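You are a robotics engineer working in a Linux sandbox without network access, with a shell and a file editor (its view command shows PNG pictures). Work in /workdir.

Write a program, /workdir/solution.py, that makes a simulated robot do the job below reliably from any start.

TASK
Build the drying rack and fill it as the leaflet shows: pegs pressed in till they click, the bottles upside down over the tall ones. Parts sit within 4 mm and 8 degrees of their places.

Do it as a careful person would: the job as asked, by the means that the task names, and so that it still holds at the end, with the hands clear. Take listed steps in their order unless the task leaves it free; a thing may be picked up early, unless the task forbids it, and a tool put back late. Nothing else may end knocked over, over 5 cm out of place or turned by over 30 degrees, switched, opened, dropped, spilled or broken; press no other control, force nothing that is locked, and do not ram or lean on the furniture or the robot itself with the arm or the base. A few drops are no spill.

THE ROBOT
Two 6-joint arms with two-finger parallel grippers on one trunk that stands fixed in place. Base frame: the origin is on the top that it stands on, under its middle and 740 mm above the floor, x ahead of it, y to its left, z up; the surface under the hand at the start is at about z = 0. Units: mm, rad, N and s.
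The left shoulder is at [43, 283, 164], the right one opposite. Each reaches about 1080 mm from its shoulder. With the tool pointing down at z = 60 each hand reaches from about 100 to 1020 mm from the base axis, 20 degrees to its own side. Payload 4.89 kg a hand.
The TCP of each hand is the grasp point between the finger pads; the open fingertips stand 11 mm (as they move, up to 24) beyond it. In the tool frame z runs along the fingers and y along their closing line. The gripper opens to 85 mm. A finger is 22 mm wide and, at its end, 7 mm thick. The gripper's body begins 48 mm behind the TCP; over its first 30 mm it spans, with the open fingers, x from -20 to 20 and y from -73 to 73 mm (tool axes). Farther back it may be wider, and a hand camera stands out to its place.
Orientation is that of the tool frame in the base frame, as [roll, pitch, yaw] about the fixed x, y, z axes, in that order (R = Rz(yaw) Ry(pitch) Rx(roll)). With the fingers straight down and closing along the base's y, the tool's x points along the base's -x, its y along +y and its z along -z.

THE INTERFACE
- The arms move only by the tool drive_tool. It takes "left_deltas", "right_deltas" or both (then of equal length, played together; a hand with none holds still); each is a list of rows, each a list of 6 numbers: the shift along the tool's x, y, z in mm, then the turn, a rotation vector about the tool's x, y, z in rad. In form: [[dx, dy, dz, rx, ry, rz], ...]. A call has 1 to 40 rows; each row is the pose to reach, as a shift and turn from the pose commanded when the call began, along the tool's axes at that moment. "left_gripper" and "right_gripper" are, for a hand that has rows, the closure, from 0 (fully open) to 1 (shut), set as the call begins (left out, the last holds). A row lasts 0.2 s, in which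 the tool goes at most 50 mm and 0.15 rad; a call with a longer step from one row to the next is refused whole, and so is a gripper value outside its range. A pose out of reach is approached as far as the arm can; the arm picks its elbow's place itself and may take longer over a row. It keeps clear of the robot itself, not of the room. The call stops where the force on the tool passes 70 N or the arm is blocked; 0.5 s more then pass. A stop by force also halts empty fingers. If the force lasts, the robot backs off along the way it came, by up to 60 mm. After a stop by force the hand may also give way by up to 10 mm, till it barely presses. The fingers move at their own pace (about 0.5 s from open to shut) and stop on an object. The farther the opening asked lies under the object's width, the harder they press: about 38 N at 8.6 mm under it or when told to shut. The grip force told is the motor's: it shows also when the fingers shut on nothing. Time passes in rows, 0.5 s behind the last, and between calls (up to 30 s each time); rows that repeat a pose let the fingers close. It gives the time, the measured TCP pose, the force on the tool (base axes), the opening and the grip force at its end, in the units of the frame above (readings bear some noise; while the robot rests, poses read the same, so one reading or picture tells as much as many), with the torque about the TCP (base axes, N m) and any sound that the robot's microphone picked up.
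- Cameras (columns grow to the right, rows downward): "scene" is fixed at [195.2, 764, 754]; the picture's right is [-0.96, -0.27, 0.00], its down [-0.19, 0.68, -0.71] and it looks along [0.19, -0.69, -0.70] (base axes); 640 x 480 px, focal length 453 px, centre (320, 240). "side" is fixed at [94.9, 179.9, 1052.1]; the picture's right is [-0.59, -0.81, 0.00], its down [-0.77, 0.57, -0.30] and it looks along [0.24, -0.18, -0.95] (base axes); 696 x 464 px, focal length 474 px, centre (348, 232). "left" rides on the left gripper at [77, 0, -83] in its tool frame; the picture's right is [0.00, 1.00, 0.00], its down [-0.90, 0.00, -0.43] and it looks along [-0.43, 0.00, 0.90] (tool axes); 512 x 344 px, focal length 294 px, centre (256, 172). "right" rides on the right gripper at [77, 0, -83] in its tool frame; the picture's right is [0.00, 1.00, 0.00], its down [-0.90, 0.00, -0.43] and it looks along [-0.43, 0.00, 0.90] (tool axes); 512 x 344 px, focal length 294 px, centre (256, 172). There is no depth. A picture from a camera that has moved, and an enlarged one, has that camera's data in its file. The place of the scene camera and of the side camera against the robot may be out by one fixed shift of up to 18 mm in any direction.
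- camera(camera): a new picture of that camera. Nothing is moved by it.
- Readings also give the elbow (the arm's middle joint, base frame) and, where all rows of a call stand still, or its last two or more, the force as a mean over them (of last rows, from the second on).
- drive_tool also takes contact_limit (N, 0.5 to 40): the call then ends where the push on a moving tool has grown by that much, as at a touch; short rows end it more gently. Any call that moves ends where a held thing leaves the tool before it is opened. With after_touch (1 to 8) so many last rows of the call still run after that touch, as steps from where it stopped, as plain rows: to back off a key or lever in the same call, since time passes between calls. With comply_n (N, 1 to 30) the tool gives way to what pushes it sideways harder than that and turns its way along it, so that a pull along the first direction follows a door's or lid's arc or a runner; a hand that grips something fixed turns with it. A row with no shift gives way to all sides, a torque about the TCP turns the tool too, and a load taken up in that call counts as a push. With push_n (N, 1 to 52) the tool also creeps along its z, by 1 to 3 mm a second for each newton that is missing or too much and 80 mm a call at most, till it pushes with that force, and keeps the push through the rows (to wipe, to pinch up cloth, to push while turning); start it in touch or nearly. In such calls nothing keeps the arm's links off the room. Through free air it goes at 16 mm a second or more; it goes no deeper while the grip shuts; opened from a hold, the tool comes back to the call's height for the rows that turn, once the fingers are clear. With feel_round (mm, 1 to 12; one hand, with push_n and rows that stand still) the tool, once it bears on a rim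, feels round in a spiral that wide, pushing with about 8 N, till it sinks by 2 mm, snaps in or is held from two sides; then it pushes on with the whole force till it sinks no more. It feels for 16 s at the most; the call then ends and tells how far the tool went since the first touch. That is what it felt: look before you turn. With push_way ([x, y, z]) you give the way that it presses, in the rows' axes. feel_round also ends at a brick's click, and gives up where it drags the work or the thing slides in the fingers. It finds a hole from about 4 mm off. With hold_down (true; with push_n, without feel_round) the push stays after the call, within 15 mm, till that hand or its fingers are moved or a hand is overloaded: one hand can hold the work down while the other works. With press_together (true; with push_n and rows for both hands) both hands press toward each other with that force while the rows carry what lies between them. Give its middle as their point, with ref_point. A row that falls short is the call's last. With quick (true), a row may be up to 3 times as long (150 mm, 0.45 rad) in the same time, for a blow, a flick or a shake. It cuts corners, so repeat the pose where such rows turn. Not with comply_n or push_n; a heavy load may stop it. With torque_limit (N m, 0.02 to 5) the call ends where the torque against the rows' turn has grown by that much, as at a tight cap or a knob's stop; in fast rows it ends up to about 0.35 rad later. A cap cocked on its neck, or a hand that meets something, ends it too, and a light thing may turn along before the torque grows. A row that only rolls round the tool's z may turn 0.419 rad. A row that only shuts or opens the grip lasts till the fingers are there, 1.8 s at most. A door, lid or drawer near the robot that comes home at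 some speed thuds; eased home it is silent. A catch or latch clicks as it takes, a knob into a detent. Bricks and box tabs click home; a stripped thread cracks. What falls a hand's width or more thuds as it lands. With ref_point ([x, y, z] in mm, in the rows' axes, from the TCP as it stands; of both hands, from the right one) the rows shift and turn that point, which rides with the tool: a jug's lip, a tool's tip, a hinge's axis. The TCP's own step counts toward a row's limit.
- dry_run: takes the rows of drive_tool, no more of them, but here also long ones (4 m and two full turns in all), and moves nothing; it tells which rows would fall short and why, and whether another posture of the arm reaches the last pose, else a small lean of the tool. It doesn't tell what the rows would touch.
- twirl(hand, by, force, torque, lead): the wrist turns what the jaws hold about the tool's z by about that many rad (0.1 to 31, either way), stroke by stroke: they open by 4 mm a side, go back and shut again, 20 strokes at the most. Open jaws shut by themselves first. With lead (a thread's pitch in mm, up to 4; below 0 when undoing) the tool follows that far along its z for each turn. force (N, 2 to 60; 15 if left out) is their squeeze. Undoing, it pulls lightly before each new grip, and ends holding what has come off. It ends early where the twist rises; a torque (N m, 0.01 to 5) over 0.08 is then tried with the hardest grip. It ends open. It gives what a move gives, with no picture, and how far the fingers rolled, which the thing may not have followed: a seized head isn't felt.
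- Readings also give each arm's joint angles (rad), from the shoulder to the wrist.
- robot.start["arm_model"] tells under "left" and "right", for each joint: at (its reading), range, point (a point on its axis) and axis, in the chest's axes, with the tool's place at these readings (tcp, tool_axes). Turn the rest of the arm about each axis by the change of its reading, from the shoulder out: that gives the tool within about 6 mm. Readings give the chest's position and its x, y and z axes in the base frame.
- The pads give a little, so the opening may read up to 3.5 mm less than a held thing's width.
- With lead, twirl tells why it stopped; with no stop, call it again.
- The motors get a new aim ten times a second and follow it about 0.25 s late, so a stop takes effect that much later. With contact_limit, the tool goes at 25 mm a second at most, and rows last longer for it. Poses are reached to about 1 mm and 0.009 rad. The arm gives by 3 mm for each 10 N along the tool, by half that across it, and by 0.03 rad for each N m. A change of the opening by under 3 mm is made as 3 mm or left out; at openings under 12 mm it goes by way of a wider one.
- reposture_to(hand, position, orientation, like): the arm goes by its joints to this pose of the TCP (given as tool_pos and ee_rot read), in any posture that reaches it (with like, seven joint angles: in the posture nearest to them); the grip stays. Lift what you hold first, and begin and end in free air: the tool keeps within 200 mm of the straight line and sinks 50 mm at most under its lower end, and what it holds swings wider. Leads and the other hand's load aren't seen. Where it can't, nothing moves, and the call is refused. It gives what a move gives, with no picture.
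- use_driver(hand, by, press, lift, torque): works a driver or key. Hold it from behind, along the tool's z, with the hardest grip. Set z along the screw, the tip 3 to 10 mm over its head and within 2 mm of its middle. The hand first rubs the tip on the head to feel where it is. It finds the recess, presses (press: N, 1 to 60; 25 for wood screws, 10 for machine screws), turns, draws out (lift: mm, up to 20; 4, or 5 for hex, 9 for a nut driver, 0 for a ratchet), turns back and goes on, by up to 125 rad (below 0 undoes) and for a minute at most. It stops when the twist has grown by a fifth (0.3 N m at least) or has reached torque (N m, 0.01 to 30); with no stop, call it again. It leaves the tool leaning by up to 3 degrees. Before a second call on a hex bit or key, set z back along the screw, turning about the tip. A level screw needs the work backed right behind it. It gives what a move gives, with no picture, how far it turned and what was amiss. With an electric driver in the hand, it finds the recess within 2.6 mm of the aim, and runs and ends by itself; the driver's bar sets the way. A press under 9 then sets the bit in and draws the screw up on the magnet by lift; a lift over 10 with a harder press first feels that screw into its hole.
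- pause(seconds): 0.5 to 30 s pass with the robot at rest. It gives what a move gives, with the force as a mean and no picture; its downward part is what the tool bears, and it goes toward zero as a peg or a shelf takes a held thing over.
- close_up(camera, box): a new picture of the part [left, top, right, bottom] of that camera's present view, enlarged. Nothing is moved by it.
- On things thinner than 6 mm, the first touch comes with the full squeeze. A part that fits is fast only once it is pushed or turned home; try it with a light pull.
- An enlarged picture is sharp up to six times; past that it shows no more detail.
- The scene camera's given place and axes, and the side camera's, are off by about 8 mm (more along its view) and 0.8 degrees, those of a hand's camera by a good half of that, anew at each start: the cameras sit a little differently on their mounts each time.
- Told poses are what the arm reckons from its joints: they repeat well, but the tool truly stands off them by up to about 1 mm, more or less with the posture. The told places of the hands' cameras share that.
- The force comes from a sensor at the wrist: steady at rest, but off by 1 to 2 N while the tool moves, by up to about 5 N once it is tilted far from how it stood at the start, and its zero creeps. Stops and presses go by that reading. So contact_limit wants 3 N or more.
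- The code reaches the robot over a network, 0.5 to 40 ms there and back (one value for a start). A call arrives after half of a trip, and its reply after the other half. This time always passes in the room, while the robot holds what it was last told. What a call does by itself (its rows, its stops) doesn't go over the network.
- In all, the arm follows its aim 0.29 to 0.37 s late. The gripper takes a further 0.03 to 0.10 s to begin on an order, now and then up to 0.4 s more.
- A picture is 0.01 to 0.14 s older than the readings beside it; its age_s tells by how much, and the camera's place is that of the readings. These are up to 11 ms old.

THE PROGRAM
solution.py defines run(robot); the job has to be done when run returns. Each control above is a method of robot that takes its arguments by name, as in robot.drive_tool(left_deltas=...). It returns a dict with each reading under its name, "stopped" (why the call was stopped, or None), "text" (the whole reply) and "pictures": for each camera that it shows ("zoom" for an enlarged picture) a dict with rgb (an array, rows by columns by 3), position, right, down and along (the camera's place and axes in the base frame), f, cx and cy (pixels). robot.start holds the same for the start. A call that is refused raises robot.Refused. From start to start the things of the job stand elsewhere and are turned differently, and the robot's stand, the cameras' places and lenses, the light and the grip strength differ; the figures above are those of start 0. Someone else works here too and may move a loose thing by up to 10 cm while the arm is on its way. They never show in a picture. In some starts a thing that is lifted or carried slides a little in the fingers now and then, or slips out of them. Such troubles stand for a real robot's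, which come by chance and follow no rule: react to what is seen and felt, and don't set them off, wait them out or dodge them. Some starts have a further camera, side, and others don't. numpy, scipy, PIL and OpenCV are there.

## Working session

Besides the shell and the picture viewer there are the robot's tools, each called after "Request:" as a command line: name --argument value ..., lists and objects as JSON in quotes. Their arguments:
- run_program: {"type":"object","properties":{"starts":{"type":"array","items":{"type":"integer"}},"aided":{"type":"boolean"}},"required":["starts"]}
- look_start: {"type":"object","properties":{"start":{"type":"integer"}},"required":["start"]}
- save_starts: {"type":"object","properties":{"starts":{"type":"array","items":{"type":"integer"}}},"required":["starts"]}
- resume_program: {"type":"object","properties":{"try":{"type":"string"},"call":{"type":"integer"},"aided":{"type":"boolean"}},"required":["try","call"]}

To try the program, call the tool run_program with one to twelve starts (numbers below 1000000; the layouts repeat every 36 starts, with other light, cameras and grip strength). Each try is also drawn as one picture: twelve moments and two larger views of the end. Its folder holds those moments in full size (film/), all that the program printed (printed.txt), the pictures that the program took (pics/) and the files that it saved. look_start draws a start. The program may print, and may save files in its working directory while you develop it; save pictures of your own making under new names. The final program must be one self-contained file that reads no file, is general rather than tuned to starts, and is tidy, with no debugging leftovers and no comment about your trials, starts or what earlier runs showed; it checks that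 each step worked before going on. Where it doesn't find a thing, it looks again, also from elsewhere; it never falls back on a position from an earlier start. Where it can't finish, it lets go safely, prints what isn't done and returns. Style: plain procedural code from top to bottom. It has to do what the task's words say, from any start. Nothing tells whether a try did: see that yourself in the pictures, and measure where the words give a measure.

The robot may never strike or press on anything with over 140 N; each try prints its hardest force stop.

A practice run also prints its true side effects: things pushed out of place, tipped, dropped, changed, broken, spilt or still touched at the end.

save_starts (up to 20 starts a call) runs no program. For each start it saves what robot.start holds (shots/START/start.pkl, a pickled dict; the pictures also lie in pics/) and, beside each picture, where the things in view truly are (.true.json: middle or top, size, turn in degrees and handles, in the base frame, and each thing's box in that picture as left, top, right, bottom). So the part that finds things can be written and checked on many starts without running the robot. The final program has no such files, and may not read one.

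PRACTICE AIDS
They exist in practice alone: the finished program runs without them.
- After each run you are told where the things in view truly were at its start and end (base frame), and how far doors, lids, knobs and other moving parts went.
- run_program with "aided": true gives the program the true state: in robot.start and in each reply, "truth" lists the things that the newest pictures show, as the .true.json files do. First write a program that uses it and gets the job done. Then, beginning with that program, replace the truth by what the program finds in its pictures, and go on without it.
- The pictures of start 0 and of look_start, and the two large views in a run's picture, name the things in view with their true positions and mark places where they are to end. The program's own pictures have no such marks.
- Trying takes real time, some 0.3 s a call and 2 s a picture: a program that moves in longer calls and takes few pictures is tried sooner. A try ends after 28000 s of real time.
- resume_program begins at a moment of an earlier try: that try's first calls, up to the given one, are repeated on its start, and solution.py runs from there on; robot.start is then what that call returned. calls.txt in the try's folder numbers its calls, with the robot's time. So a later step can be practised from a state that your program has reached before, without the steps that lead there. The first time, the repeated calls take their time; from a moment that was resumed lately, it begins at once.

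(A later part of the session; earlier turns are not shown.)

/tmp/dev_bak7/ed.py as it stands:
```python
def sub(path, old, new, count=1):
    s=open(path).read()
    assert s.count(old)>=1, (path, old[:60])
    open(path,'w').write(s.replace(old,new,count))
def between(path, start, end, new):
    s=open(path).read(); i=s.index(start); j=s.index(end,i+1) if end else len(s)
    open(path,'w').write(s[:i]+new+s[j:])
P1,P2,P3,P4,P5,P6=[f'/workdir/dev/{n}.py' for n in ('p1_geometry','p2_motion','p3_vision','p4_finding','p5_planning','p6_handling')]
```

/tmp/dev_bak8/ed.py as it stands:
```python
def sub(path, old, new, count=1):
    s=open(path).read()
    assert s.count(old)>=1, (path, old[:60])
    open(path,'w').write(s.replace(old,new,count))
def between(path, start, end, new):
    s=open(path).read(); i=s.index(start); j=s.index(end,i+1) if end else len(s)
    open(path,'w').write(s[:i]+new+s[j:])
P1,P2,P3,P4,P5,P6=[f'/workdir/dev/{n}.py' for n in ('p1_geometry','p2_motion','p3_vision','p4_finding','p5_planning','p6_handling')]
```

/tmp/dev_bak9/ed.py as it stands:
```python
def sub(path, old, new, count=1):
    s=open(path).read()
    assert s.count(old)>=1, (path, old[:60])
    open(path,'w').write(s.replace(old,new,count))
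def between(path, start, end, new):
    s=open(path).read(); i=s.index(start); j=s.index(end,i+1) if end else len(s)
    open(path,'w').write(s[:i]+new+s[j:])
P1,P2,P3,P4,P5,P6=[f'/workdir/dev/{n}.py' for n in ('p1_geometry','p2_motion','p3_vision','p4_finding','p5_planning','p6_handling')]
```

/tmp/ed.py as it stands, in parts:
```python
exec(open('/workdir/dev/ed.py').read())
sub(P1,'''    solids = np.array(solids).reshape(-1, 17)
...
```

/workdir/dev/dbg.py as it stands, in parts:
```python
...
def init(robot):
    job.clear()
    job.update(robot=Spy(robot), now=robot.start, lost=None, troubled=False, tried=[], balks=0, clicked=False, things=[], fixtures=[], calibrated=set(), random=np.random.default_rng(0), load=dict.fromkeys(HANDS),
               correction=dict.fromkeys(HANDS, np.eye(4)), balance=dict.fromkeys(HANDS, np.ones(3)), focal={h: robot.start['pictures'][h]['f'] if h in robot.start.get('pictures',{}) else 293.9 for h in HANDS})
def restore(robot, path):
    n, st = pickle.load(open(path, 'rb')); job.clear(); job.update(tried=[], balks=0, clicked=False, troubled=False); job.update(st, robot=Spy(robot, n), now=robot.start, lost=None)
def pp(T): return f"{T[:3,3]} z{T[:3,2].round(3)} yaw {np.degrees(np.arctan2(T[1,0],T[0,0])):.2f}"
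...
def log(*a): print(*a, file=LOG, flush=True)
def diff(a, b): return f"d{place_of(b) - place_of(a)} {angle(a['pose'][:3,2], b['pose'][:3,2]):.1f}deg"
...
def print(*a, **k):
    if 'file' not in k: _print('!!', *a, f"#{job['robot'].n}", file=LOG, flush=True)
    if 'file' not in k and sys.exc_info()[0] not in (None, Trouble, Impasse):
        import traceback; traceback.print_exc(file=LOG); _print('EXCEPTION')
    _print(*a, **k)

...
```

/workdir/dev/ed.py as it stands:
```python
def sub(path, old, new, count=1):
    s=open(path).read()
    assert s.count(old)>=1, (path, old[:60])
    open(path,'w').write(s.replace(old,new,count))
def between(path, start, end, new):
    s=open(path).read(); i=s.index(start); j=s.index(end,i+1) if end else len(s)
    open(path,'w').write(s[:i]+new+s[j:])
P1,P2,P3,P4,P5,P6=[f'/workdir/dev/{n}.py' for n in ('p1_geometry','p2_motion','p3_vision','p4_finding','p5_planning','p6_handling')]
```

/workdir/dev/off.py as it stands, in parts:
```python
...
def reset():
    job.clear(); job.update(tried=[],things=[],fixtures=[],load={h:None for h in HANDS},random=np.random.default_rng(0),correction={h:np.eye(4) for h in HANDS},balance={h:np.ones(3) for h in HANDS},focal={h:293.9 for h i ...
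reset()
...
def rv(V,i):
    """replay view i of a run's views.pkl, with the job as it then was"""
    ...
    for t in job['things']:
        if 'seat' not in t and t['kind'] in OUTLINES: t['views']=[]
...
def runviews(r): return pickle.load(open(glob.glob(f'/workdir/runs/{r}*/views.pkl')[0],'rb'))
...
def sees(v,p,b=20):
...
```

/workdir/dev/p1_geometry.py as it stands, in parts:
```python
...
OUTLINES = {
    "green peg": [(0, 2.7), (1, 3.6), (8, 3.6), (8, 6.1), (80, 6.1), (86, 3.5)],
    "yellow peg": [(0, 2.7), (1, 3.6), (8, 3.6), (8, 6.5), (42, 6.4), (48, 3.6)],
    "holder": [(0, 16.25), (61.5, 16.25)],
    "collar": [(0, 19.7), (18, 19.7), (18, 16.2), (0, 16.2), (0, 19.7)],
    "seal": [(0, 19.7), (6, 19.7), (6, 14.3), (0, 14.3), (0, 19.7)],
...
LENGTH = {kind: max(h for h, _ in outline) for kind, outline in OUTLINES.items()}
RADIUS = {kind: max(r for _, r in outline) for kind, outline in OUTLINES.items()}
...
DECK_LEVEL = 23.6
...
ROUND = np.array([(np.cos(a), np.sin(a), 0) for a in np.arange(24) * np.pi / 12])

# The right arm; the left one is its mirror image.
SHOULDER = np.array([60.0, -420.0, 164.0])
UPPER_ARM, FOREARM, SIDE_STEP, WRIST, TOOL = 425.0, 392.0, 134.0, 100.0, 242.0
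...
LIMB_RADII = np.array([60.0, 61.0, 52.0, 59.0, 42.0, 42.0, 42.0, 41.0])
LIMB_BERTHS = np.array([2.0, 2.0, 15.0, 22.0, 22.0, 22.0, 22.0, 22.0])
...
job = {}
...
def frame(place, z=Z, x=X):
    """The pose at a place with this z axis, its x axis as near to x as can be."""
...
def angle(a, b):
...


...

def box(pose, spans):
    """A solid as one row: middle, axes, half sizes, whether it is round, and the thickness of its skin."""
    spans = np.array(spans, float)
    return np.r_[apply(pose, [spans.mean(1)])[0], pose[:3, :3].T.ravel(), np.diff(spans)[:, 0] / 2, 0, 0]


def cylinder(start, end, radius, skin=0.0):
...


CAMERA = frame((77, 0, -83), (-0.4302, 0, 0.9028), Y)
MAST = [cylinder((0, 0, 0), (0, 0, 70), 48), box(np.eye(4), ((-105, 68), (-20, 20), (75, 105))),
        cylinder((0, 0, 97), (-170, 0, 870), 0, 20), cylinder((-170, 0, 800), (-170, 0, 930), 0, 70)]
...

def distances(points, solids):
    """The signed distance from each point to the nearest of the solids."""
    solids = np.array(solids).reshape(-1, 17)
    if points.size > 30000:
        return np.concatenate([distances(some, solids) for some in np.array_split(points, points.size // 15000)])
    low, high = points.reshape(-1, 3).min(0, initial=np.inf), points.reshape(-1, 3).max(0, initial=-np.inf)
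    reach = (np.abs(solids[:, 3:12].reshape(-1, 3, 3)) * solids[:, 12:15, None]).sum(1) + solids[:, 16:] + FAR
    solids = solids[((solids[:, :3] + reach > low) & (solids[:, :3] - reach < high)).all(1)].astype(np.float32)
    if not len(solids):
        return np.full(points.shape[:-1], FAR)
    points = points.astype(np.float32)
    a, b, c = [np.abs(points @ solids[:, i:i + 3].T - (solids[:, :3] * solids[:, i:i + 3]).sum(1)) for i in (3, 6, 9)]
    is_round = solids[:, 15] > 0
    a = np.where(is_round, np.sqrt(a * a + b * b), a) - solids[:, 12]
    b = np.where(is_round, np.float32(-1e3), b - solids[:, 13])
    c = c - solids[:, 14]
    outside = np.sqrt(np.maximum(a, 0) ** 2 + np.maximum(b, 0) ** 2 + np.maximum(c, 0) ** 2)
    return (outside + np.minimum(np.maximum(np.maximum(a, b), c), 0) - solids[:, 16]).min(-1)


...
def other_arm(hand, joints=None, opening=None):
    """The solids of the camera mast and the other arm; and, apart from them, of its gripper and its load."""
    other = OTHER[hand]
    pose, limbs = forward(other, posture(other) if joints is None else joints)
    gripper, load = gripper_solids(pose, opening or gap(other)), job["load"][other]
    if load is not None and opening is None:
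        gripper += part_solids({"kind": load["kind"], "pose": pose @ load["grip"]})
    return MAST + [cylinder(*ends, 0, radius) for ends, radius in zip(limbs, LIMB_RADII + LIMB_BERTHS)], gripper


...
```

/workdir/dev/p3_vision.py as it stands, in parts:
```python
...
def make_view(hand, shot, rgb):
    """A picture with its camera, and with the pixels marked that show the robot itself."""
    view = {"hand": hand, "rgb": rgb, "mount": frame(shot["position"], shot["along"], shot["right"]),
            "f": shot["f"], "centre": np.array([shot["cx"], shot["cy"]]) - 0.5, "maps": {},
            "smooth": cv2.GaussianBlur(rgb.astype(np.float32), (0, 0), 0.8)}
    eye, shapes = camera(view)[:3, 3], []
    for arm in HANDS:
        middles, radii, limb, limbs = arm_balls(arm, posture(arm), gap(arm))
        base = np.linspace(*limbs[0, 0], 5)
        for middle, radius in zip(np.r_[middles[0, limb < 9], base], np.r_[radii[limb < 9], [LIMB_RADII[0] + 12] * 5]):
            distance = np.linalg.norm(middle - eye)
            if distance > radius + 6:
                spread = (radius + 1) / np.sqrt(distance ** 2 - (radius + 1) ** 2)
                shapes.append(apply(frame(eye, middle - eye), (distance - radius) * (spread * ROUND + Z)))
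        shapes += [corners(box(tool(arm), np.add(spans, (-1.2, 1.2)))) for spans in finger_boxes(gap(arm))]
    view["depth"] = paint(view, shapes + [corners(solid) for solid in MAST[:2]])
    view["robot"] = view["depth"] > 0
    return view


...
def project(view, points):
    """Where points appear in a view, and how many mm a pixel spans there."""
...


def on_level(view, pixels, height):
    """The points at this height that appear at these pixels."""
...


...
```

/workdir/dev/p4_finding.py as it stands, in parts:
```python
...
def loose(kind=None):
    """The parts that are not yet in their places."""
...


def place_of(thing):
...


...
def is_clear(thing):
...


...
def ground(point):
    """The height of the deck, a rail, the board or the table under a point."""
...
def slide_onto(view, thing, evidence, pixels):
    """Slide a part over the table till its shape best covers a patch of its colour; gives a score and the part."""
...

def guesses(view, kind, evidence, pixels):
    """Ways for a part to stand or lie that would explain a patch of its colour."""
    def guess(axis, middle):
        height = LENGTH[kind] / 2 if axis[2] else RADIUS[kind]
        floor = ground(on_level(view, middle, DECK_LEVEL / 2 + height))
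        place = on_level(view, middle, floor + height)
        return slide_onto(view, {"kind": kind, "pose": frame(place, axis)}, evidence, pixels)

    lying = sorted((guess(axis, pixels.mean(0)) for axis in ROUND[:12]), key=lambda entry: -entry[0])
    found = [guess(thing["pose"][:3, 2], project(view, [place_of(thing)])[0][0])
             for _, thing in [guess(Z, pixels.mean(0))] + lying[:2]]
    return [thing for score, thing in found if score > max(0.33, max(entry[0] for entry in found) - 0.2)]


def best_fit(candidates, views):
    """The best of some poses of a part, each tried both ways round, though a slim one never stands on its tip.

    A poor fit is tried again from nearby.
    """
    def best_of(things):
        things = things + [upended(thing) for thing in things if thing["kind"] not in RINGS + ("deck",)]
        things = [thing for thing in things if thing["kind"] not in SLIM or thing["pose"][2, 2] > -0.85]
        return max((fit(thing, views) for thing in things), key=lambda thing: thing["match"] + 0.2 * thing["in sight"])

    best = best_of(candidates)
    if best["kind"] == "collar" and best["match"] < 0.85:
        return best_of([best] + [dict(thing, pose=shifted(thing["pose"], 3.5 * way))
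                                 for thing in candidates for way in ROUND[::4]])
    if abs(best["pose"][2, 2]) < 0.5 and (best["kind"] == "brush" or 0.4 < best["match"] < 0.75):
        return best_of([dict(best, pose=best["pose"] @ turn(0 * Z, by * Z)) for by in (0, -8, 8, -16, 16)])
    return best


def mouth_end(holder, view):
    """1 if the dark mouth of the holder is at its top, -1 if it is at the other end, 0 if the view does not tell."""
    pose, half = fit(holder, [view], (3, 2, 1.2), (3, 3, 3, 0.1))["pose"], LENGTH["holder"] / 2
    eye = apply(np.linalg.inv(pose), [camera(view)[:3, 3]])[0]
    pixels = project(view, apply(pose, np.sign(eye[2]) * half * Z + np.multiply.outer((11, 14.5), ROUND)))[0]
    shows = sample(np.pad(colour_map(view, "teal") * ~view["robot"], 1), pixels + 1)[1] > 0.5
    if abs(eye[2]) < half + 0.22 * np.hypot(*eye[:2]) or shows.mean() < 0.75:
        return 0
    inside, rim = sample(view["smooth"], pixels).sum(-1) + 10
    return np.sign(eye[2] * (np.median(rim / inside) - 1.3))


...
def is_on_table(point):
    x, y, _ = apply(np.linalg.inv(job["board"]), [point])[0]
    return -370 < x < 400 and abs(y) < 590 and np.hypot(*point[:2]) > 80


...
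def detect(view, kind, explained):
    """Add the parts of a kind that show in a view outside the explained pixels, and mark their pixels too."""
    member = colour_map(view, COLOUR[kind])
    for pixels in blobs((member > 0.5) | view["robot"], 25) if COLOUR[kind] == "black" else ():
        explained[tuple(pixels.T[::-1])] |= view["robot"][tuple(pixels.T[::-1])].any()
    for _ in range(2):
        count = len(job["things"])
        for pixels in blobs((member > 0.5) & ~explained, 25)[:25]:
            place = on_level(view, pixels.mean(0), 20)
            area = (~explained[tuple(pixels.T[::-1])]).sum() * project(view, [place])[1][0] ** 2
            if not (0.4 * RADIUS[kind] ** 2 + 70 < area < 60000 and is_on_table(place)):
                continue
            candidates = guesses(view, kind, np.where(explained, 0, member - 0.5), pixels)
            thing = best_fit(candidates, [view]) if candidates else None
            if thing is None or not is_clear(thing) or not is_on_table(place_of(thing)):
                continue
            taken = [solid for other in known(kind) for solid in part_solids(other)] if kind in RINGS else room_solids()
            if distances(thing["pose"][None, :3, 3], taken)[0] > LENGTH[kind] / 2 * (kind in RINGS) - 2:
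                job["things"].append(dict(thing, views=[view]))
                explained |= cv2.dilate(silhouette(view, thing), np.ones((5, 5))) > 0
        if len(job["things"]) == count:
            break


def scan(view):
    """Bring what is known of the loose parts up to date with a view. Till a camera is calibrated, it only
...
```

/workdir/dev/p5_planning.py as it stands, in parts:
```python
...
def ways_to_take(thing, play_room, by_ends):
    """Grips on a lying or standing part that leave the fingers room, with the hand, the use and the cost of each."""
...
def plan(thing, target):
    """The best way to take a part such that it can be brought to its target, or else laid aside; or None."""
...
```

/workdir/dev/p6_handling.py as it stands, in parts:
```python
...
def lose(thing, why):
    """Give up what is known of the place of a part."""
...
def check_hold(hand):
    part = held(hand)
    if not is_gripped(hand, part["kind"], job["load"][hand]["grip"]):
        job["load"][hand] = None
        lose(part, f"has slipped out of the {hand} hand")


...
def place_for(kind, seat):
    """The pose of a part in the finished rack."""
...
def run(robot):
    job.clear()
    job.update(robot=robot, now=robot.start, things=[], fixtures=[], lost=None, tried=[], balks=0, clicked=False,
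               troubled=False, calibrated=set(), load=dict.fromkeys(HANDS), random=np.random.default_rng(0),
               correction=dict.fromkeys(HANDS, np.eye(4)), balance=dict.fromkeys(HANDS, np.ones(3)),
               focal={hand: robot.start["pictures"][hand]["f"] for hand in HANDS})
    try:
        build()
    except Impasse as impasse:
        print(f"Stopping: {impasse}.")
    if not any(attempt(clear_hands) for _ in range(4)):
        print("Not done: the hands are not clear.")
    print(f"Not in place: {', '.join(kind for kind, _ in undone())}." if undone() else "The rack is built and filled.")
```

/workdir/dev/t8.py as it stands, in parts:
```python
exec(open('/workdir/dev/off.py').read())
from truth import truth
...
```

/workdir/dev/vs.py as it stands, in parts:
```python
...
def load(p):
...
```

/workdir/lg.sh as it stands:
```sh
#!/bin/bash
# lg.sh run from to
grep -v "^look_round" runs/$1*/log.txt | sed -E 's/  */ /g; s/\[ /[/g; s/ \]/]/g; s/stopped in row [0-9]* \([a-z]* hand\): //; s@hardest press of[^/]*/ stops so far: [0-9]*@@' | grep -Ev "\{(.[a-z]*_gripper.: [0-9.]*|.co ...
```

View /workdir/m.png

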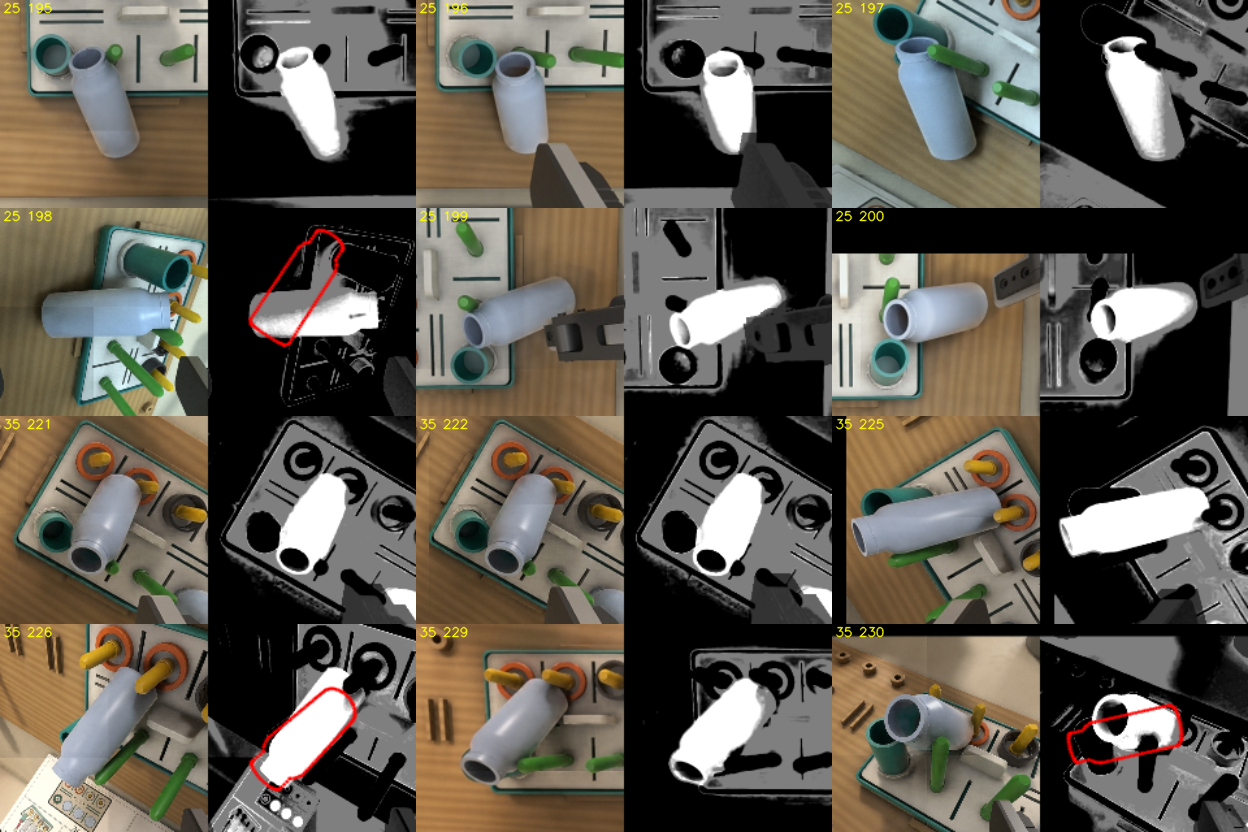

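```bash
cd /workdir && python3 - <<'E'
import sys; sys.path.insert(0,'/workdir/dev')
from ed import *
between(P4,'def guesses(','def best_fit(','''def guesses(view, kind, evidence, pixels, families):
    """Ways for a part to rest that would explain a patch of its colour: the best from each family of axes."""
    def guess(axis, middle):
        height = LENGTH[kind] / 2 * axis[2] + RADIUS[kind] * np.hypot(*axis[:2])
        floor = ground(on_level(view, middle, DECK_LEVEL / 2 + height) - (axis[2] > 0) * LENGTH[kind] / 2 * axis)
        place = on_level(view, middle, floor + height)
        return slide_onto(view, {"kind": kind, "pose": frame(place, axis)}, evidence, pixels)

    rough = [sorted((guess(axis, pixels.mean(0)) for axis in axes), key=lambda entry: -entry[0]) for axes in families]
    found = [guess(thing["pose"][:3, 2], project(view, [place_of(thing)])[0][0])
             for family in rough for _, thing in family[:2]]
    return [thing for score, thing in found if score > max(0.33, max(entry[0] for entry in found) - 0.2)]


''')
sub(P4,'def mouth_end(','''def recognise(view, kind, evidence, pixels):
    """The part that shows as a patch of its colour, or None. One that has fallen may also lean on something."""
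    best = None
    for families in (AT_REST, LEANING) if kind in job["fallen"] else (AT_REST,):
        candidates = [] if best and best["match"] > 0.8 else guesses(view, kind, evidence, pixels, families)
        found = best_fit(candidates, [view]) if candidates else None
        if found and is_clear(found) and (best is None or found["match"] > best["match"] + 0.04):
            best = found
    return best


def mouth_end(''')
sub(P4,'''            candidates = guesses(view, kind, np.where(explained, 0, member - 0.5), pixels)
            thing = best_fit(candidates, [view]) if candidates else None
            if thing is None or not is_clear(thing) or not is_on_table(place_of(thing)):''','''            thing = recognise(view, kind, np.where(explained, 0, member - 0.5), pixels)
            if thing is None or not is_on_table(place_of(thing)):''')
sub(P1,'''
# The right arm; the left one''','''
# Families of directions that the axis of a loose part may have.
AT_REST = [[Z], ROUND[:12]]
LEANING = [np.cos(slope) * ROUND + np.sin(slope) * Z for slope in np.radians((22, 42, 62))]

# The right arm; the left one''')
sub(P6,'''        job["load"][hand] = None
        lose(part, f"has slipped''','''        job["load"][hand] = None
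        job["fallen"].add(part["kind"])
        lose(part, f"has slipped''')
sub(P6,'calibrated=set(), load','calibrated=set(), fallen=set(), load')
sub('/workdir/dev/off.py','job.update(tried=[],things','job.update(fallen=set(),tried=[],things')
sub('/workdir/dev/dbg.py','job.update(tried=[], balks=0,','job.update(fallen=set(), tried=[], balks=0,')
sub('/workdir/dev/dbg.py','lost=None, troubled=False','lost=None, fallen=set(), troubled=False')
E
cat > dev/fall.py <<'E'
exec(open('/workdir/dev/off.py').read())
import re,sys
from multiprocessing import Pool
NAMES={'green peg':'green','yellow peg':'yellow','holder':'holder','collar':'collar','seal':'seal','bottle':'bottle','brush':'neck brush'}
def one(r):
    V=runviews(r); out=[]; lines=open(glob.glob(f'/workdir/runs/{r}*/log.txt')[0]).read().split('\n'); done=set()
    for k,l in enumerate(lines):
        m=re.match(r'DROP (.*?) \[',l)
        if not m or m[1]=='deck': continue
        kind=m[1]; ids=[]
        for l2 in lines[k+1:]:
            if l2.startswith('DROP') or ' close ' in l2: break
            q=re.match(r'\s*scan v(\d+)',l2)
            if q: ids.append(int(q[1]))
        if not ids: continue
        before=[t for t in V[ids[0]-1]['truth'] if NAMES[kind] in t['name']]
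        row=[]; what=None
        for i in ids[:12]:
            v=rv(V,i)
            ts=[t for t in V[i]['truth'] if NAMES[kind] in t['name'] and not any(np.linalg.norm(place_of(o)-t['centre'])<12 for o in V[ids[0]]['things'] if o['kind']==kind)]
            if not ts or not sees(v,np.array(ts[0]['centre']),40): continue
            t=what=ts[0]; job['fallen']=set(NAMES) if sys.argv[1]=='1' else set()
            job['things']=[dict(o) for o in V[ids[0]]['things']]
            for o in job['things']:
                if 'seat' not in o and o['kind'] in OUTLINES: o['views']=[]
            old={id(o) for o in job['things']}; keep=list(job['things']); t0=time.time(); scan(v)
            new=[o for o in loose(kind) if id(o) not in old]
            b=min(new,key=lambda o:np.linalg.norm(place_of(o)-t['centre']),default=None)
            tl=lambda a:min(a,180-a)
            row.append((f"{np.linalg.norm(place_of(b)-t['centre']):.0f}/{abs(tl(angle(b['pose'][:3,2],Z))-tl(t['tilt'])):.0f}/{b['match']*100:.0f}" if b else '-')+'+'*max(len(new)-1,0))
        if what: out.append(f"{r[-2:]} v{ids[0]} {kind} {[int(x) for x in what['centre']]} t{what['tilt']}: {' '.join(row[:9])}")
    return out
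if __name__=='__main__':
    with Pool(3) as p:
        for o in p.map(one,sys.argv[2:]): print('\n'.join(o))
E
nproc; time python3 dev/fall.py 1 034_start25 034_start29 034_start30 034_start31 034_start32 034_start35
```

```text
2
25 v44 green peg [348, 35, 29] t90: 2/2/78 1/2/85 2/1/85
25 v63 green peg [440, -225, 12] t90: 2/1/88 1/1/90 1/1/88
25 v76 yellow peg [297, 215, 13] t91: 2/2/90 1/1/94 1/2/92
25 v89 yellow peg [286, 241, 13] t91: 2/1/88 1/0/92 1/1/93
25 v119 yellow peg [379, 248, 13] t91: 1/2/90 1/1/87 0/1/86
25 v147 collar [190, -166, 14] t165: 4/3/83 13/50/58 2/2/89 2/4/56 -
25 v168 seal [300, -129, 28] t7: 1/3/91 24/1/86 1/1/89
25 v195 bottle [403, -61, 56] t51: 4/2/53 6/1/57 8/5/62 1/0/79 3/1/66 4/0/82 7/1/76 1/1/76 4/3/58
29 v40 green peg [322, -54, 66] t0: 2/1/85 1/0/91 1/0/87
29 v53 green peg [299, -178, 12] t90: 0/2/85 1/1/83 1/2/81
29 v93 yellow peg [-1, -167, 7] t91: 2/6/64 2/1/94 2/2/76
29 v108 yellow peg [479, 173, 13] t91: 1/1/83 1/0/87 1/1/93
29 v129 collar [95, -6, 9] t180: 1/2/84 27/3/79
29 v207 bottle [359, -226, 62] t0: 2/2/61 1/0/82 1/0/85
29 v223 bottle [458, -203, 27] t91: 3/1/77 1/1/84 1/1/81
29 v237 brush [104, 6, 10] t88: 2/3/81 1/4/78 2/3/78 5/4/71 1/4/79 4/3/71 2/2/76 2/1/86
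30 v33 green peg [262, -152, 49] t1: 1/0/85 1/0/92 1/0/92
30 v44 green peg [328, -119, 32] t87: 3/2/85 2/3/83 1/1/81
30 v100 yellow peg [310, -71, 29] t91: 0/1/89 0/2/91 0/5/83 1/6/82 1/0/88 2/1/90
30 v162 yellow peg [399, 181, 12] t91: 1/1/92 1/2/90 1/1/92 1/4/90 1/1/93
30 v229 holder [513, -150, 20] t90: 4/1/86 1/1/87 1/0/78 1/1/89
30 v250 collar [286, 209, 15] t0: 3/1/82 1/1/84 1/1/74
30 v262 collar [259, 242, 15] t0: 1/1/79 1/1/69 2/1/72
30 v280 bottle [146, 240, 21] t91: 1/0/73 2/1/70 3/0/76 2/1/68 1/0/78 1/0/74
30 v299 bottle [429, -334, 27] t91: 2/0/76 1/0/88 1/0/81
31 v33 green peg [343, -46, 29] t90: 1/2/82 1/0/75 1/2/84 2/1/77
31 v60 yellow peg [230, 159, 12] t91: 1/0/86 1/0/89
31 v75 yellow peg [323, -127, 29] t91: 1/1/90
31 v88 yellow peg [332, -171, 13] t91: 1/1/91 1/1/92 1/0/81 1/0/91 1/1/94
31 v106 collar [317, 183, 15] t0: 2/3/76 1/1/85 2/1/87
31 v122 holder [527, -249, 19] t97: 2/1/88 2/5/78 3/2/75 1/2/82
31 v137 collar [356, 95, 35] t180: 12/4/77
31 v157 collar [364, 13, 32] t180: 1/1/83 0/1/83 1/2/78
31 v169 seal [315, -93, 26] t0: 1/2/81 1/2/81 1/1/83
31 v188 bottle [434, -199, 27] t91: 2/0/92 1/0/95 1/0/90
31 v202 bottle [298, -242, 27] t90: 2/0/93 1/0/91 1/1/95
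31 v216 bottle [371, -189, 27] t90: 3/0/94 1/0/90 1/0/95
31 v230 brush [516, -367, 13] t92: 5/1/74 4/4/79 6/3/61
32 v47 green peg [301, -184, 12] t90: 1/0/85 1/2/83 1/0/86
32 v60 green peg [346, 12, 29] t90: 1/1/87 2/2/77 1/0/80
32 v103 yellow peg [263, 239, 13] t91: 1/0/92 1/0/93 1/1/92
32 v118 yellow peg [350, 96, 29] t91: 1/0/77
32 v136 yellow peg [438, 77, 13] t91: 2/1/89 1/0/91 1/1/92
32 v150 holder [516, 15, 18] t90: 3/1/78 2/9/79 1/0/87 1/2/83
32 v226 seal [316, -115, 9] t180: 2/2/77 1/1/88 2/1/87
32 v237 bottle [406, -247, 27] t91: 2/0/91 4/1/86 1/0/94
32 v260 bottle [322, -188, 27] t91: 1/0/94 1/1/90 1/0/87
32 v274 brush [371, -286, 16] t88: 1/3/80 2/0/82 1/0/91
35 v47 green peg [305, -172, 15] t95: 3/3/84 3/4/83 2/1/79 17/13/92 1/0/85
35 v94 yellow peg [313, 291, 13] t91: 1/1/91 1/1/92 0/1/88
35 v107 yellow peg [323, -52, 29] t91: 1/0/83 1/0/80 2/0/84 1/5/78 1/2/75 4/0/84 24/44/64
35 v140 holder [431, -112, 22] t91: 1/0/85 0/0/73 3/0/75 4/3/80
35 v166 collar [263, 267, 15] t0: 1/0/71 1/2/82 1/2/79
35 v178 seal [348, -185, 13] t14: 2/9/85 2/1/83 1/5/89 2/3/91 1/5/86
35 v191 seal [310, -122, 28] t6: 2/3/90 1/2/93 1/6/86 2/3/85 1/2/93
35 v205 bottle [472, 73, 27] t91: 3/0/84 1/0/94 1/1/90 - 2/0/83
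35 v221 bottle [326, -73, 78] t40: 12/13/52 - 34/46/62 1/2/83 - - 37/44/64 - -
real	2m25.457s
user	4m10.652s
sys	0m3.138s
```

```bash
cd /workdir && cat > /tmp/b4.py <<'E'
exec(open('/workdir/dev/off.py').read())
def show(w): return w and f"{w['hand']} {w['use']} lean {angle(w['pose'][:3,2], -Z):.0f} pitch {angle(w['grip'][:3,2], -Z):.0f} grip {w['grip'][:3,3]} open {w['opening']}"
for r,i,seat in (('034_start25',198,(40,84)),('034_start35',226,(40,26))):
    V=runviews(r); v=rv(V,i); job['fallen']={'bottle'}; scan(v)
    for b in loose('bottle'):
        if abs(place_of(b)[1])<120: print(r,place_of(b),b['pose'][:3,2],b['match'],show(plan(b,place_for('bottle',seat))))
for r,i,p in (('034_start29',135,(77,26,9)),('034_start29',135,(95,-6,9)),('034_start32',175,(85,22,9))):
    V=runviews(r); v=rv(V,i)
    c={'kind':'collar','pose':frame(p),'views':[]}; job['things']=[t for t in job['things'] if t['kind']!='collar' or 'seat' in t]+[c]
    print(r,p,len(ways_to_take(c,8,False)),show(plan(c,place_for('collar',(-42,27)))))
E
python3 /tmp/b4.py; ./lg.sh 034_start29 362 385 | cut -c1-170;  ./lg.sh 034_start32 470 482 | cut -c1-170
```

```text
034_start25 [402.55 -61.18  56.98] [ 0.71  0.3  -0.64] 0.7879627074375218 right hand over lean 4 pitch 125 grip [0.   0.   9.84] open 52.0
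034_start35 [324.65 -73.12  78.34] [-0.6   0.15 -0.78] 0.8269912119856977 right hand over lean 7 pitch 135 grip [0.   0.   9.84] open 52.0
034_start29 (77, 26, 9) 700 None
034_start29 (95, -6, 9) 674 None
034_start32 (85, 22, 9) 696 None
362:DROP collar [250.14 -46.24 220.08]
363: #778 left {'left_gripper': 0.44} pos [272.5 2.2 192.9] F [0.1 0.4 -1.] gap 47.7 grip 0.1 | heard: thud
364:!! Trouble: test drop. #779
365:!! Trouble: the collar has slipped out of the left hand. #779
366:survey [] #779 t1097
367: scan v129 left {'collar': 2, 'seal': 2, 'bottle': 3, 'brush': 1}
368:take ['collar', (-42, 81)] #784 t1099
369: plan collar [95.14 -5.4 9.] z[0. -0. 1.] m0.83: None
370: plan collar [283.72 337.9 15.] z[-0. -0. 1.] m0.64: left put lean 15 pitch 15 grip [-2.33 0. 16.16] open 47.4
371: scan v130 left {'collar': 2, 'seal': 2, 'bottle': 3, 'brush': 1}
372: plan collar [95.14 -5.4 9.] z[0. -0. 1.] m0.83: None
373: plan collar [281.91 333.33 20.55] z[-0.01 -0. 1.] m0.62: left put lean 55 pitch 55 grip [5.73 0. 17.48] open 47.4
374: scan v131 left {'collar': 2, 'bottle': 3}
375: fit take collar v[132] [282.86 333.86 21.13] d[0.95 0.53 0.58] 2.2deg m0.28 s1.00 
376:!! Trouble: the collar is no longer where it was. #795
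377:survey [] #795 t1168
378: scan v133 left {'collar': 2, 'bottle': 3}
379:take ['collar', (-42, 81)] #800 t1172
380: plan collar [95.35 -5.46 9.] z[0. -0. 1.] m0.55: None
381: plan collar [285.34 336.33 15.] z[-0. -0. 1.] m0.72: left put lean 15 pitch 15 grip [-2.33 0. 16.16] open 47.4
382: scan v134 left {'collar': 2, 'bottle': 3}
383: plan collar [95.36 -5.46 9.] z[0. -0. 1.] m0.55: None
384: plan collar [285.26 336.15 15.] z[0. 0. 1.] m0.75: left put lean 15 pitch 15 grip [-2.33 0. 16.16] open 47.4
385: scan v135 left {'collar': 2, 'bottle': 3}
470:DROP collar [227.15 73.33 239.66]
471: #952 left {'left_gripper': 0.44} pos [248.1 77.4 329.7] F [0. 1.6 1.2] gap 47.6 grip 0.0 | heard: thud
472:!! Trouble: test drop. #953
473:!! Trouble: the collar has slipped out of the left hand. #953
474:survey [] #953 t1180
475: scan v171 left {'collar': 2, 'seal': 2, 'bottle': 3, 'brush': 1}
476:take ['collar', (-42, 81)] #958 t1182
477: plan collar [85.87 22.95 9.] z[0. 0. 1.] m0.79: None
478: plan collar [170.98 338.21 9.01] z[-0. 0. 1.] m0.70: right put lean 15 pitch 15 grip [2.33 0. 16.16] open 47.4
479: scan v172 right {'collar': 2, 'seal': 2, 'bottle': 3, 'brush': 1}
480: plan collar [85.86 22.94 9.] z[0. 0. 1.] m0.79: None
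481: plan collar [169.91 337.75 9.] z[0. -0. 1.] m0.65: right put lean 15 pitch 15 grip [2.33 0. 16.16] open 47.4
482: scan v173 right {'collar': 2, 'seal': 2, 'bottle': 3, 'brush': 1}
```

```bash
cd /workdir; grep -h -o "own [a-z ]*\|robot itself[a-z ,]*\|too near[a-z ']*" runs/*/log.txt runs/*/printed.txt | sort | uniq -c | head
```

```text
    181 own 
```

View /workdir/runs/034_start32/film.png

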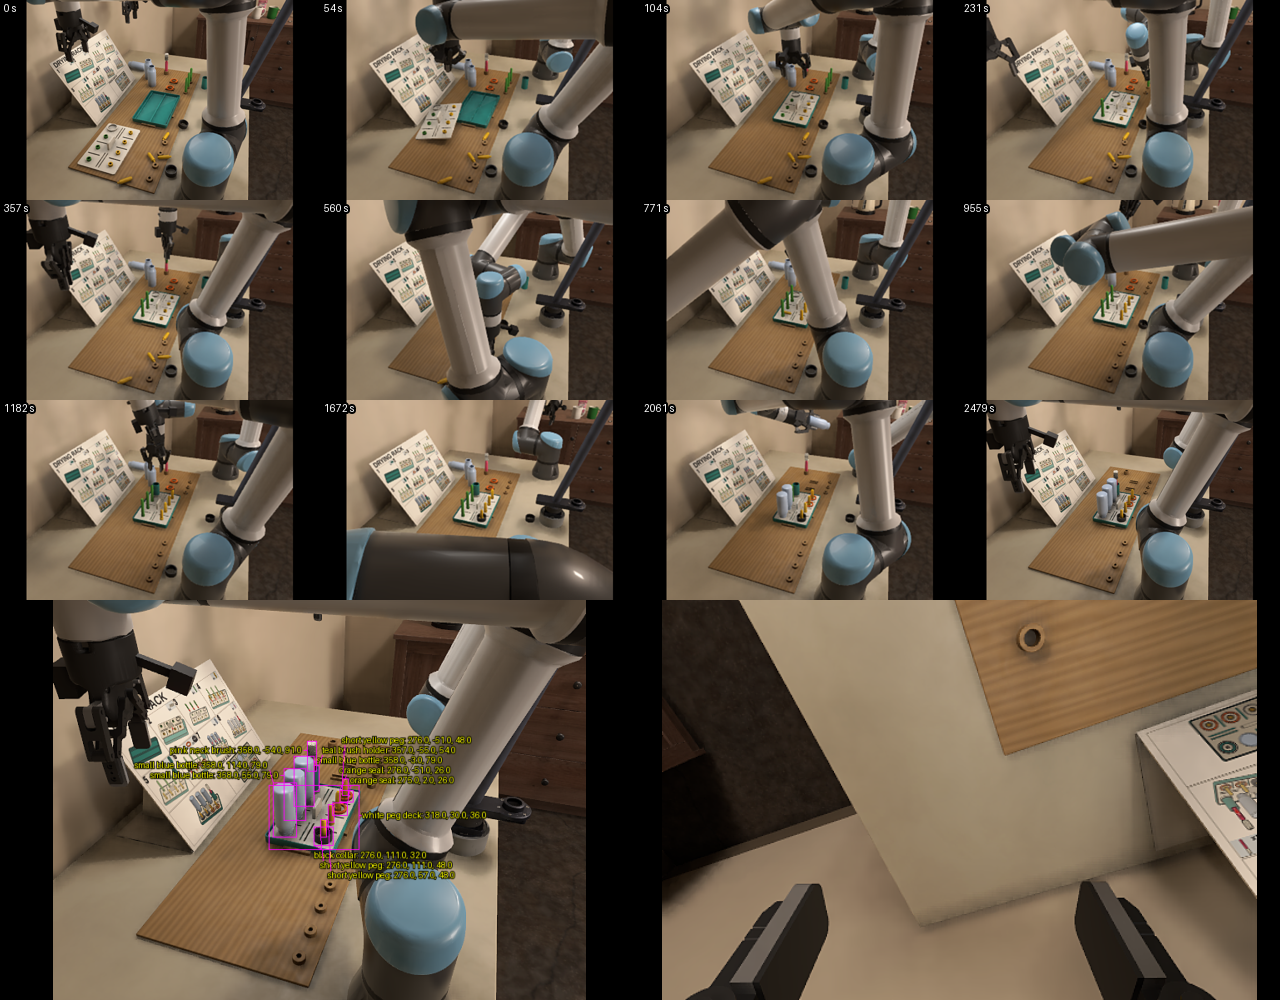

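```bash
cd /workdir && python3 - <<'E'
import sys; sys.path.insert(0,'/workdir/dev')
from ed import *
sub(P1,'''def box(pose, spans):''','''def box(pose, spans, skin=0.0):''')
sub(P1,'np.diff(spans)[:, 0] / 2, 0, 0]','np.diff(spans)[:, 0] / 2, 0, skin]')
between(P1,'MAST = [','\n\n\ndef distances','''MAST = [cylinder((0, 0, 97), (-170, 0, 870), 0, 20), cylinder((-170, 0, 800), (-170, 0, 930), 0, 70)]
MAST_FOOT = [cylinder((0, 0, 0), (0, 0, 70), 48, 6), box(np.eye(4), ((-105, 68), (-20, 20), (75, 105)), 6)]
FEET = MAST_FOOT + [cylinder((SHOULDER[0], y, low), (SHOULDER[0], y, high), radius, 10)
                    for y in (SHOULDER[1], -SHOULDER[1]) for low, high, radius in ((0, 100, 73), (39, 85, 95))]''')
sub(P1,'''    """The solids of the camera mast and the other arm; and, apart from them, of its gripper and its load."""''','''    """The solids of the camera mast and the other arm; and those of them that a gripper may come nearer to."""''')
sub(P1,'''    return MAST + [cylinder(*ends, 0, radius) for ends, radius in zip(limbs, LIMB_RADII + LIMB_BERTHS)], gripper''','''    arm = [cylinder(*ends, 0, radius) for ends, radius in zip(limbs, LIMB_RADII + LIMB_BERTHS)]
    return MAST + arm, MAST_FOOT + gripper''')
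sub(P3,'MAST[:2]','MAST_FOOT')
sub(P4,'np.hypot(*point[:2]) > 80','np.hypot(*point[:2]) > 65')
E
python3 /tmp/b4.py; ./lg.sh 034_start30 285 345 | cut -c1-170 | grep -v "fit take"
```

```text
034_start25 [402.55 -61.18  56.98] [ 0.71  0.3  -0.64] 0.7879627074375218 right hand over lean 4 pitch 125 grip [0.   0.   9.84] open 52.0
034_start35 [324.65 -73.12  78.34] [-0.6   0.15 -0.78] 0.8269912119856977 right hand over lean 7 pitch 135 grip [0.   0.   9.84] open 52.0
034_start29 (77, 26, 9) 427 left put lean 30 pitch 30 grip [-2.5  0.  17.8] open 47.4
034_start29 (95, -6, 9) 711 right put lean 30 pitch 30 grip [-2.5  0.  17.8] open 43.9
034_start32 (85, 22, 9) 574 right put lean 15 pitch 15 grip [-0.78  0.   16.37] open 47.4
285:!! Trouble: the yellow peg was missed by the fingers. #746
286:survey [] #746 t888
287: scan v133 left {'yellow peg': 1, 'holder': 1, 'collar': 2, 'seal': 2, 'bottle': 3, 'brush': 1}
288: scan v134 left {'yellow peg': 1, 'holder': 1, 'collar': 2, 'seal': 2, 'bottle': 3, 'brush': 1}
289: scan v135 left {'yellow peg': 1, 'holder': 1, 'collar': 2, 'seal': 2, 'bottle': 3, 'brush': 1}
290: scan v136 left {'yellow peg': 1, 'holder': 1, 'collar': 2, 'seal': 2, 'bottle': 3, 'brush': 1}
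291: scan v137 left {'yellow peg': 1, 'holder': 1, 'collar': 2, 'seal': 2, 'bottle': 3, 'brush': 1}
292: scan v138 left {'yellow peg': 1, 'holder': 1, 'collar': 2, 'seal': 2, 'bottle': 3, 'brush': 1}
293: scan v139 right {'yellow peg': 1, 'holder': 1, 'collar': 2, 'seal': 2, 'bottle': 3, 'brush': 1}
294: scan v140 right {'yellow peg': 1, 'holder': 1, 'collar': 2, 'seal': 2, 'bottle': 3, 'brush': 1}
295: scan v141 right {'yellow peg': 1, 'holder': 1, 'collar': 2, 'seal': 2, 'bottle': 3, 'brush': 1}
296: scan v142 right {'yellow peg': 1, 'holder': 1, 'collar': 2, 'seal': 2, 'bottle': 3, 'brush': 1}
297: scan v143 right {'yellow peg': 1, 'holder': 1, 'collar': 2, 'seal': 2, 'bottle': 3, 'brush': 1}
298: scan v144 right {'yellow peg': 1, 'holder': 1, 'collar': 2, 'seal': 2, 'bottle': 3, 'brush': 1}
299: scan v145 left {'yellow peg': 1, 'holder': 1, 'collar': 2, 'seal': 2, 'bottle': 3, 'brush': 1}
300: scan v146 left {'yellow peg': 1, 'holder': 1, 'collar': 2, 'seal': 2, 'bottle': 3, 'brush': 1}
301: scan v147 left {'yellow peg': 1, 'holder': 1, 'collar': 2, 'seal': 2, 'bottle': 3, 'brush': 1}
302: scan v148 left {'yellow peg': 1, 'holder': 1, 'collar': 2, 'seal': 2, 'bottle': 3, 'brush': 1}
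303: scan v149 left {'yellow peg': 1, 'holder': 1, 'collar': 2, 'seal': 2, 'bottle': 3, 'brush': 1}
304: scan v150 left {'yellow peg': 1, 'holder': 1, 'collar': 2, 'seal': 2, 'bottle': 3, 'brush': 1}
305: scan v151 right {'yellow peg': 1, 'holder': 1, 'collar': 2, 'seal': 2, 'bottle': 3, 'brush': 1}
306: scan v152 right {'yellow peg': 1, 'holder': 1, 'collar': 2, 'seal': 2, 'bottle': 3, 'brush': 1}
307: scan v153 right {'yellow peg': 1, 'holder': 1, 'collar': 2, 'seal': 2, 'bottle': 3, 'brush': 1}
308:take ['yellow peg', (-42, -27)] #853 t965
309: plan yellow peg [206.2 343.74 12.5] z[-0.07 -1. 0.] m0.66: right lay aside lean 0 pitch 90 grip [0. 0. 15.21] open 56
310: scan v154 right {'yellow peg': 1, 'holder': 1, 'collar': 2, 'seal': 2, 'bottle': 3, 'brush': 1}
311: upended yellow peg
312: plan yellow peg [206.47 342.99 12.49] z[0.07 1. -0.] m0.63: right lay aside lean 35 pitch 125 grip [19.66 0. 11.43] open 21.0
313: scan v155 right {'yellow peg': 1, 'holder': 1, 'collar': 2, 'seal': 2, 'bottle': 3, 'brush': 1}
318: upended yellow peg
319:!! Trouble: the yellow peg lies otherwise than it seemed. #870
320:take ['yellow peg', (-42, -27)] #871 t1005
321: plan yellow peg [208.25 343.6 12.5] z[-0.08 -1. -0.] m0.90: right hand over lean 25 pitch 65 grip [19.03 0. 14.32] open 21.0
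322: scan v158 right {'yellow peg': 1, 'holder': 1, 'collar': 2, 'seal': 2, 'bottle': 3, 'brush': 1}
323: plan yellow peg [208.29 343.12 12.5] z[-0.08 -1. -0.] m0.77: right lay aside lean 0 pitch 90 grip [0. 0. 15.21] open 56
324: scan v159 right {'yellow peg': 1, 'holder': 1, 'collar': 2, 'seal': 2, 'bottle': 3, 'brush': 1}
329: close right True err [-0. -0.05 -0.44] gap 48.1 grip 28.8 F [-0.5, -0.8, 1.2]
330:lay_aside ['right'] #891 t1032
331:DROP yellow peg [469.89 210.31 256.14]
332:!! Trouble: test drop. #894
333:lay_aside ['right'] #894 t1038
334: #896 right {'contact_limit': 4} pos [398.5 181.1 28.3] F [0.3 -0.7 0.9] gap 48.1 grip 29.0 | touch
335: let go at [398.43 181. 12.64] tilt 90.2 lean 0 F [0.3, -0.7, 0.9]
336:survey [] #899 t1052
337: scan v162 left {'yellow peg': 1, 'holder': 1, 'collar': 2, 'seal': 2, 'bottle': 3, 'brush': 1}
338: #905 left {'left_gripper': 0.0} pos [251.8 235.7 302.2] F [0.5 -1. 1.2] gap 85.1 grip 0.0 | left hand out of reach, approached as far as the arm can: row 13 (row 13:
339: #907 left {'left_gripper': 0.0} pos [253. 236.4 301.7] F [0.7 -1.1 1.1] gap 85.1 grip 0.1 | left hand out of reach, approached as far as the arm can: row 1 (row 1: t
340: #909 left {'left_gripper': 0.0} pos [259. 238. 302.9] F [0.6 -0.9 1.2] gap 85.1 grip 0.0 | left hand out of reach, approached as far as the arm can: row 1 (row 1: th
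341: scan v163 left {'yellow peg': 1, 'holder': 1, 'collar': 2, 'seal': 2, 'bottle': 3, 'brush': 1}
342: scan v164 left {'yellow peg': 1, 'holder': 1, 'collar': 2, 'seal': 2, 'bottle': 3, 'brush': 1}
343: scan v165 left {'yellow peg': 1, 'holder': 1, 'collar': 2, 'seal': 2, 'bottle': 3, 'brush': 1}
344: scan v166 left {'yellow peg': 1, 'holder': 1, 'collar': 2, 'seal': 2, 'bottle': 3, 'brush': 1}
345: scan v167 right {'yellow peg': 1, 'holder': 1, 'collar': 2, 'seal': 2, 'bottle': 3, 'brush': 1}
```

```bash
cd /workdir && ./lg.sh 034_start30 270 285 | cut -c1-200; grep -h "out of reach" runs/03[2-4]*/log.txt | sed -E 's/.*\| //' | cut -c50-260 | sed -E 's/[0-9]+/N/g' | sort | uniq -c | sort -rn | head -8; grep -c "out of reach" runs/03[2-4]*/log.txt
```

```text
270: #718 right {'push_n': 14} pos [276.8 6.8 81.] F [0.5 -1. 12.5] gap 12.3 grip 28.8 | 
271: #719 right {'push_n': 3} pos [276.1 6.5 81.2] F [1.1 0.7 3.2] gap 12.3 grip 28.8 | 
272: let go at [276.26 6.39 48.47] tilt 0.4 lean 0 F [1.1, 0.7, 3.2]
273:checkpoint 5 call 722 time 844.7
274:take ['yellow peg', (-42, -27)] #722 t845
275: plan yellow peg [208.16 342.83 12.5] z[-0.09 -1. -0.] m0.79: right lay aside lean 0 pitch 90 grip [-21. 0. 19.19] open 21.0
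276: scan v129 right {'yellow peg': 1, 'holder': 1, 'collar': 2, 'seal': 2, 'bottle': 3, 'brush': 1}
277: plan yellow peg [207.9 343.07 12.5] z[-0.08 -1. -0.] m0.78: right lay aside lean 0 pitch 90 grip [-21. 0. 19.19] open 21.0
278: scan v130 right {'yellow peg': 1, 'holder': 1, 'collar': 2, 'seal': 2, 'bottle': 3, 'brush': 1}
279: fit take yellow peg v[131] [207.97 342.94 13.01] d[0.09 -0.24 0.51] 0.8deg m0.93 s1.00 
280: fit take yellow peg v[129, 131] [207.98 343.04 12.73] d[0.1 -0.14 0.24] 0.2deg m0.92 s1.00 
281: fit take yellow peg v[132] [207.79 342.9 13.31] d[-0.18 -0.14 0.58] 0.2deg m0.90 s1.00 
282: fit take yellow peg v[129, 131, 132] [207.91 343.18 12.62] d[-0.07 0.14 -0.11] 0.2deg m0.91 s1.00 
283: #744 right {'contact_limit': 5.0} pos [206.6 322.1 40.4] F [-0.4 -0.9 1.6] gap 20.7 grip 0.0 | touch
284: close right False err [-0.08 -0.36 -8.73] gap 20.7 grip 0.0 F [-0.4, -0.9, 1.6]
285:!! Trouble: the yellow peg was missed by the fingers. #746
      4 arm can: row N (row N: the arm would meet the robot's body; short by N.N mm and N.N rad)
      3 arm can: row N (row N: the arm would meet the other arm; short by N.N mm and N.N rad)
      1  arm can: row N (row N: the arm would meet the other arm; short by N.N mm and N.N rad)
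runs/032_start10/log.txt:1
runs/032_start17/log.txt:0
runs/032_start18/log.txt:0
runs/032_start26/log.txt:0
runs/032_start27/log.txt:1
runs/032_start34/log.txt:0
runs/033_start11/log.txt:1
runs/033_start14/log.txt:0
runs/033_start15/log.txt:0
runs/033_start16/log.txt:0
runs/033_start18/log.txt:2
runs/033_start20/log.txt:0
runs/034_start25/log.txt:0
runs/034_start29/log.txt:0
runs/034_start30/log.txt:3
runs/034_start31/log.txt:0
runs/034_start32/log.txt:0
runs/034_start35/log.txt:0
```

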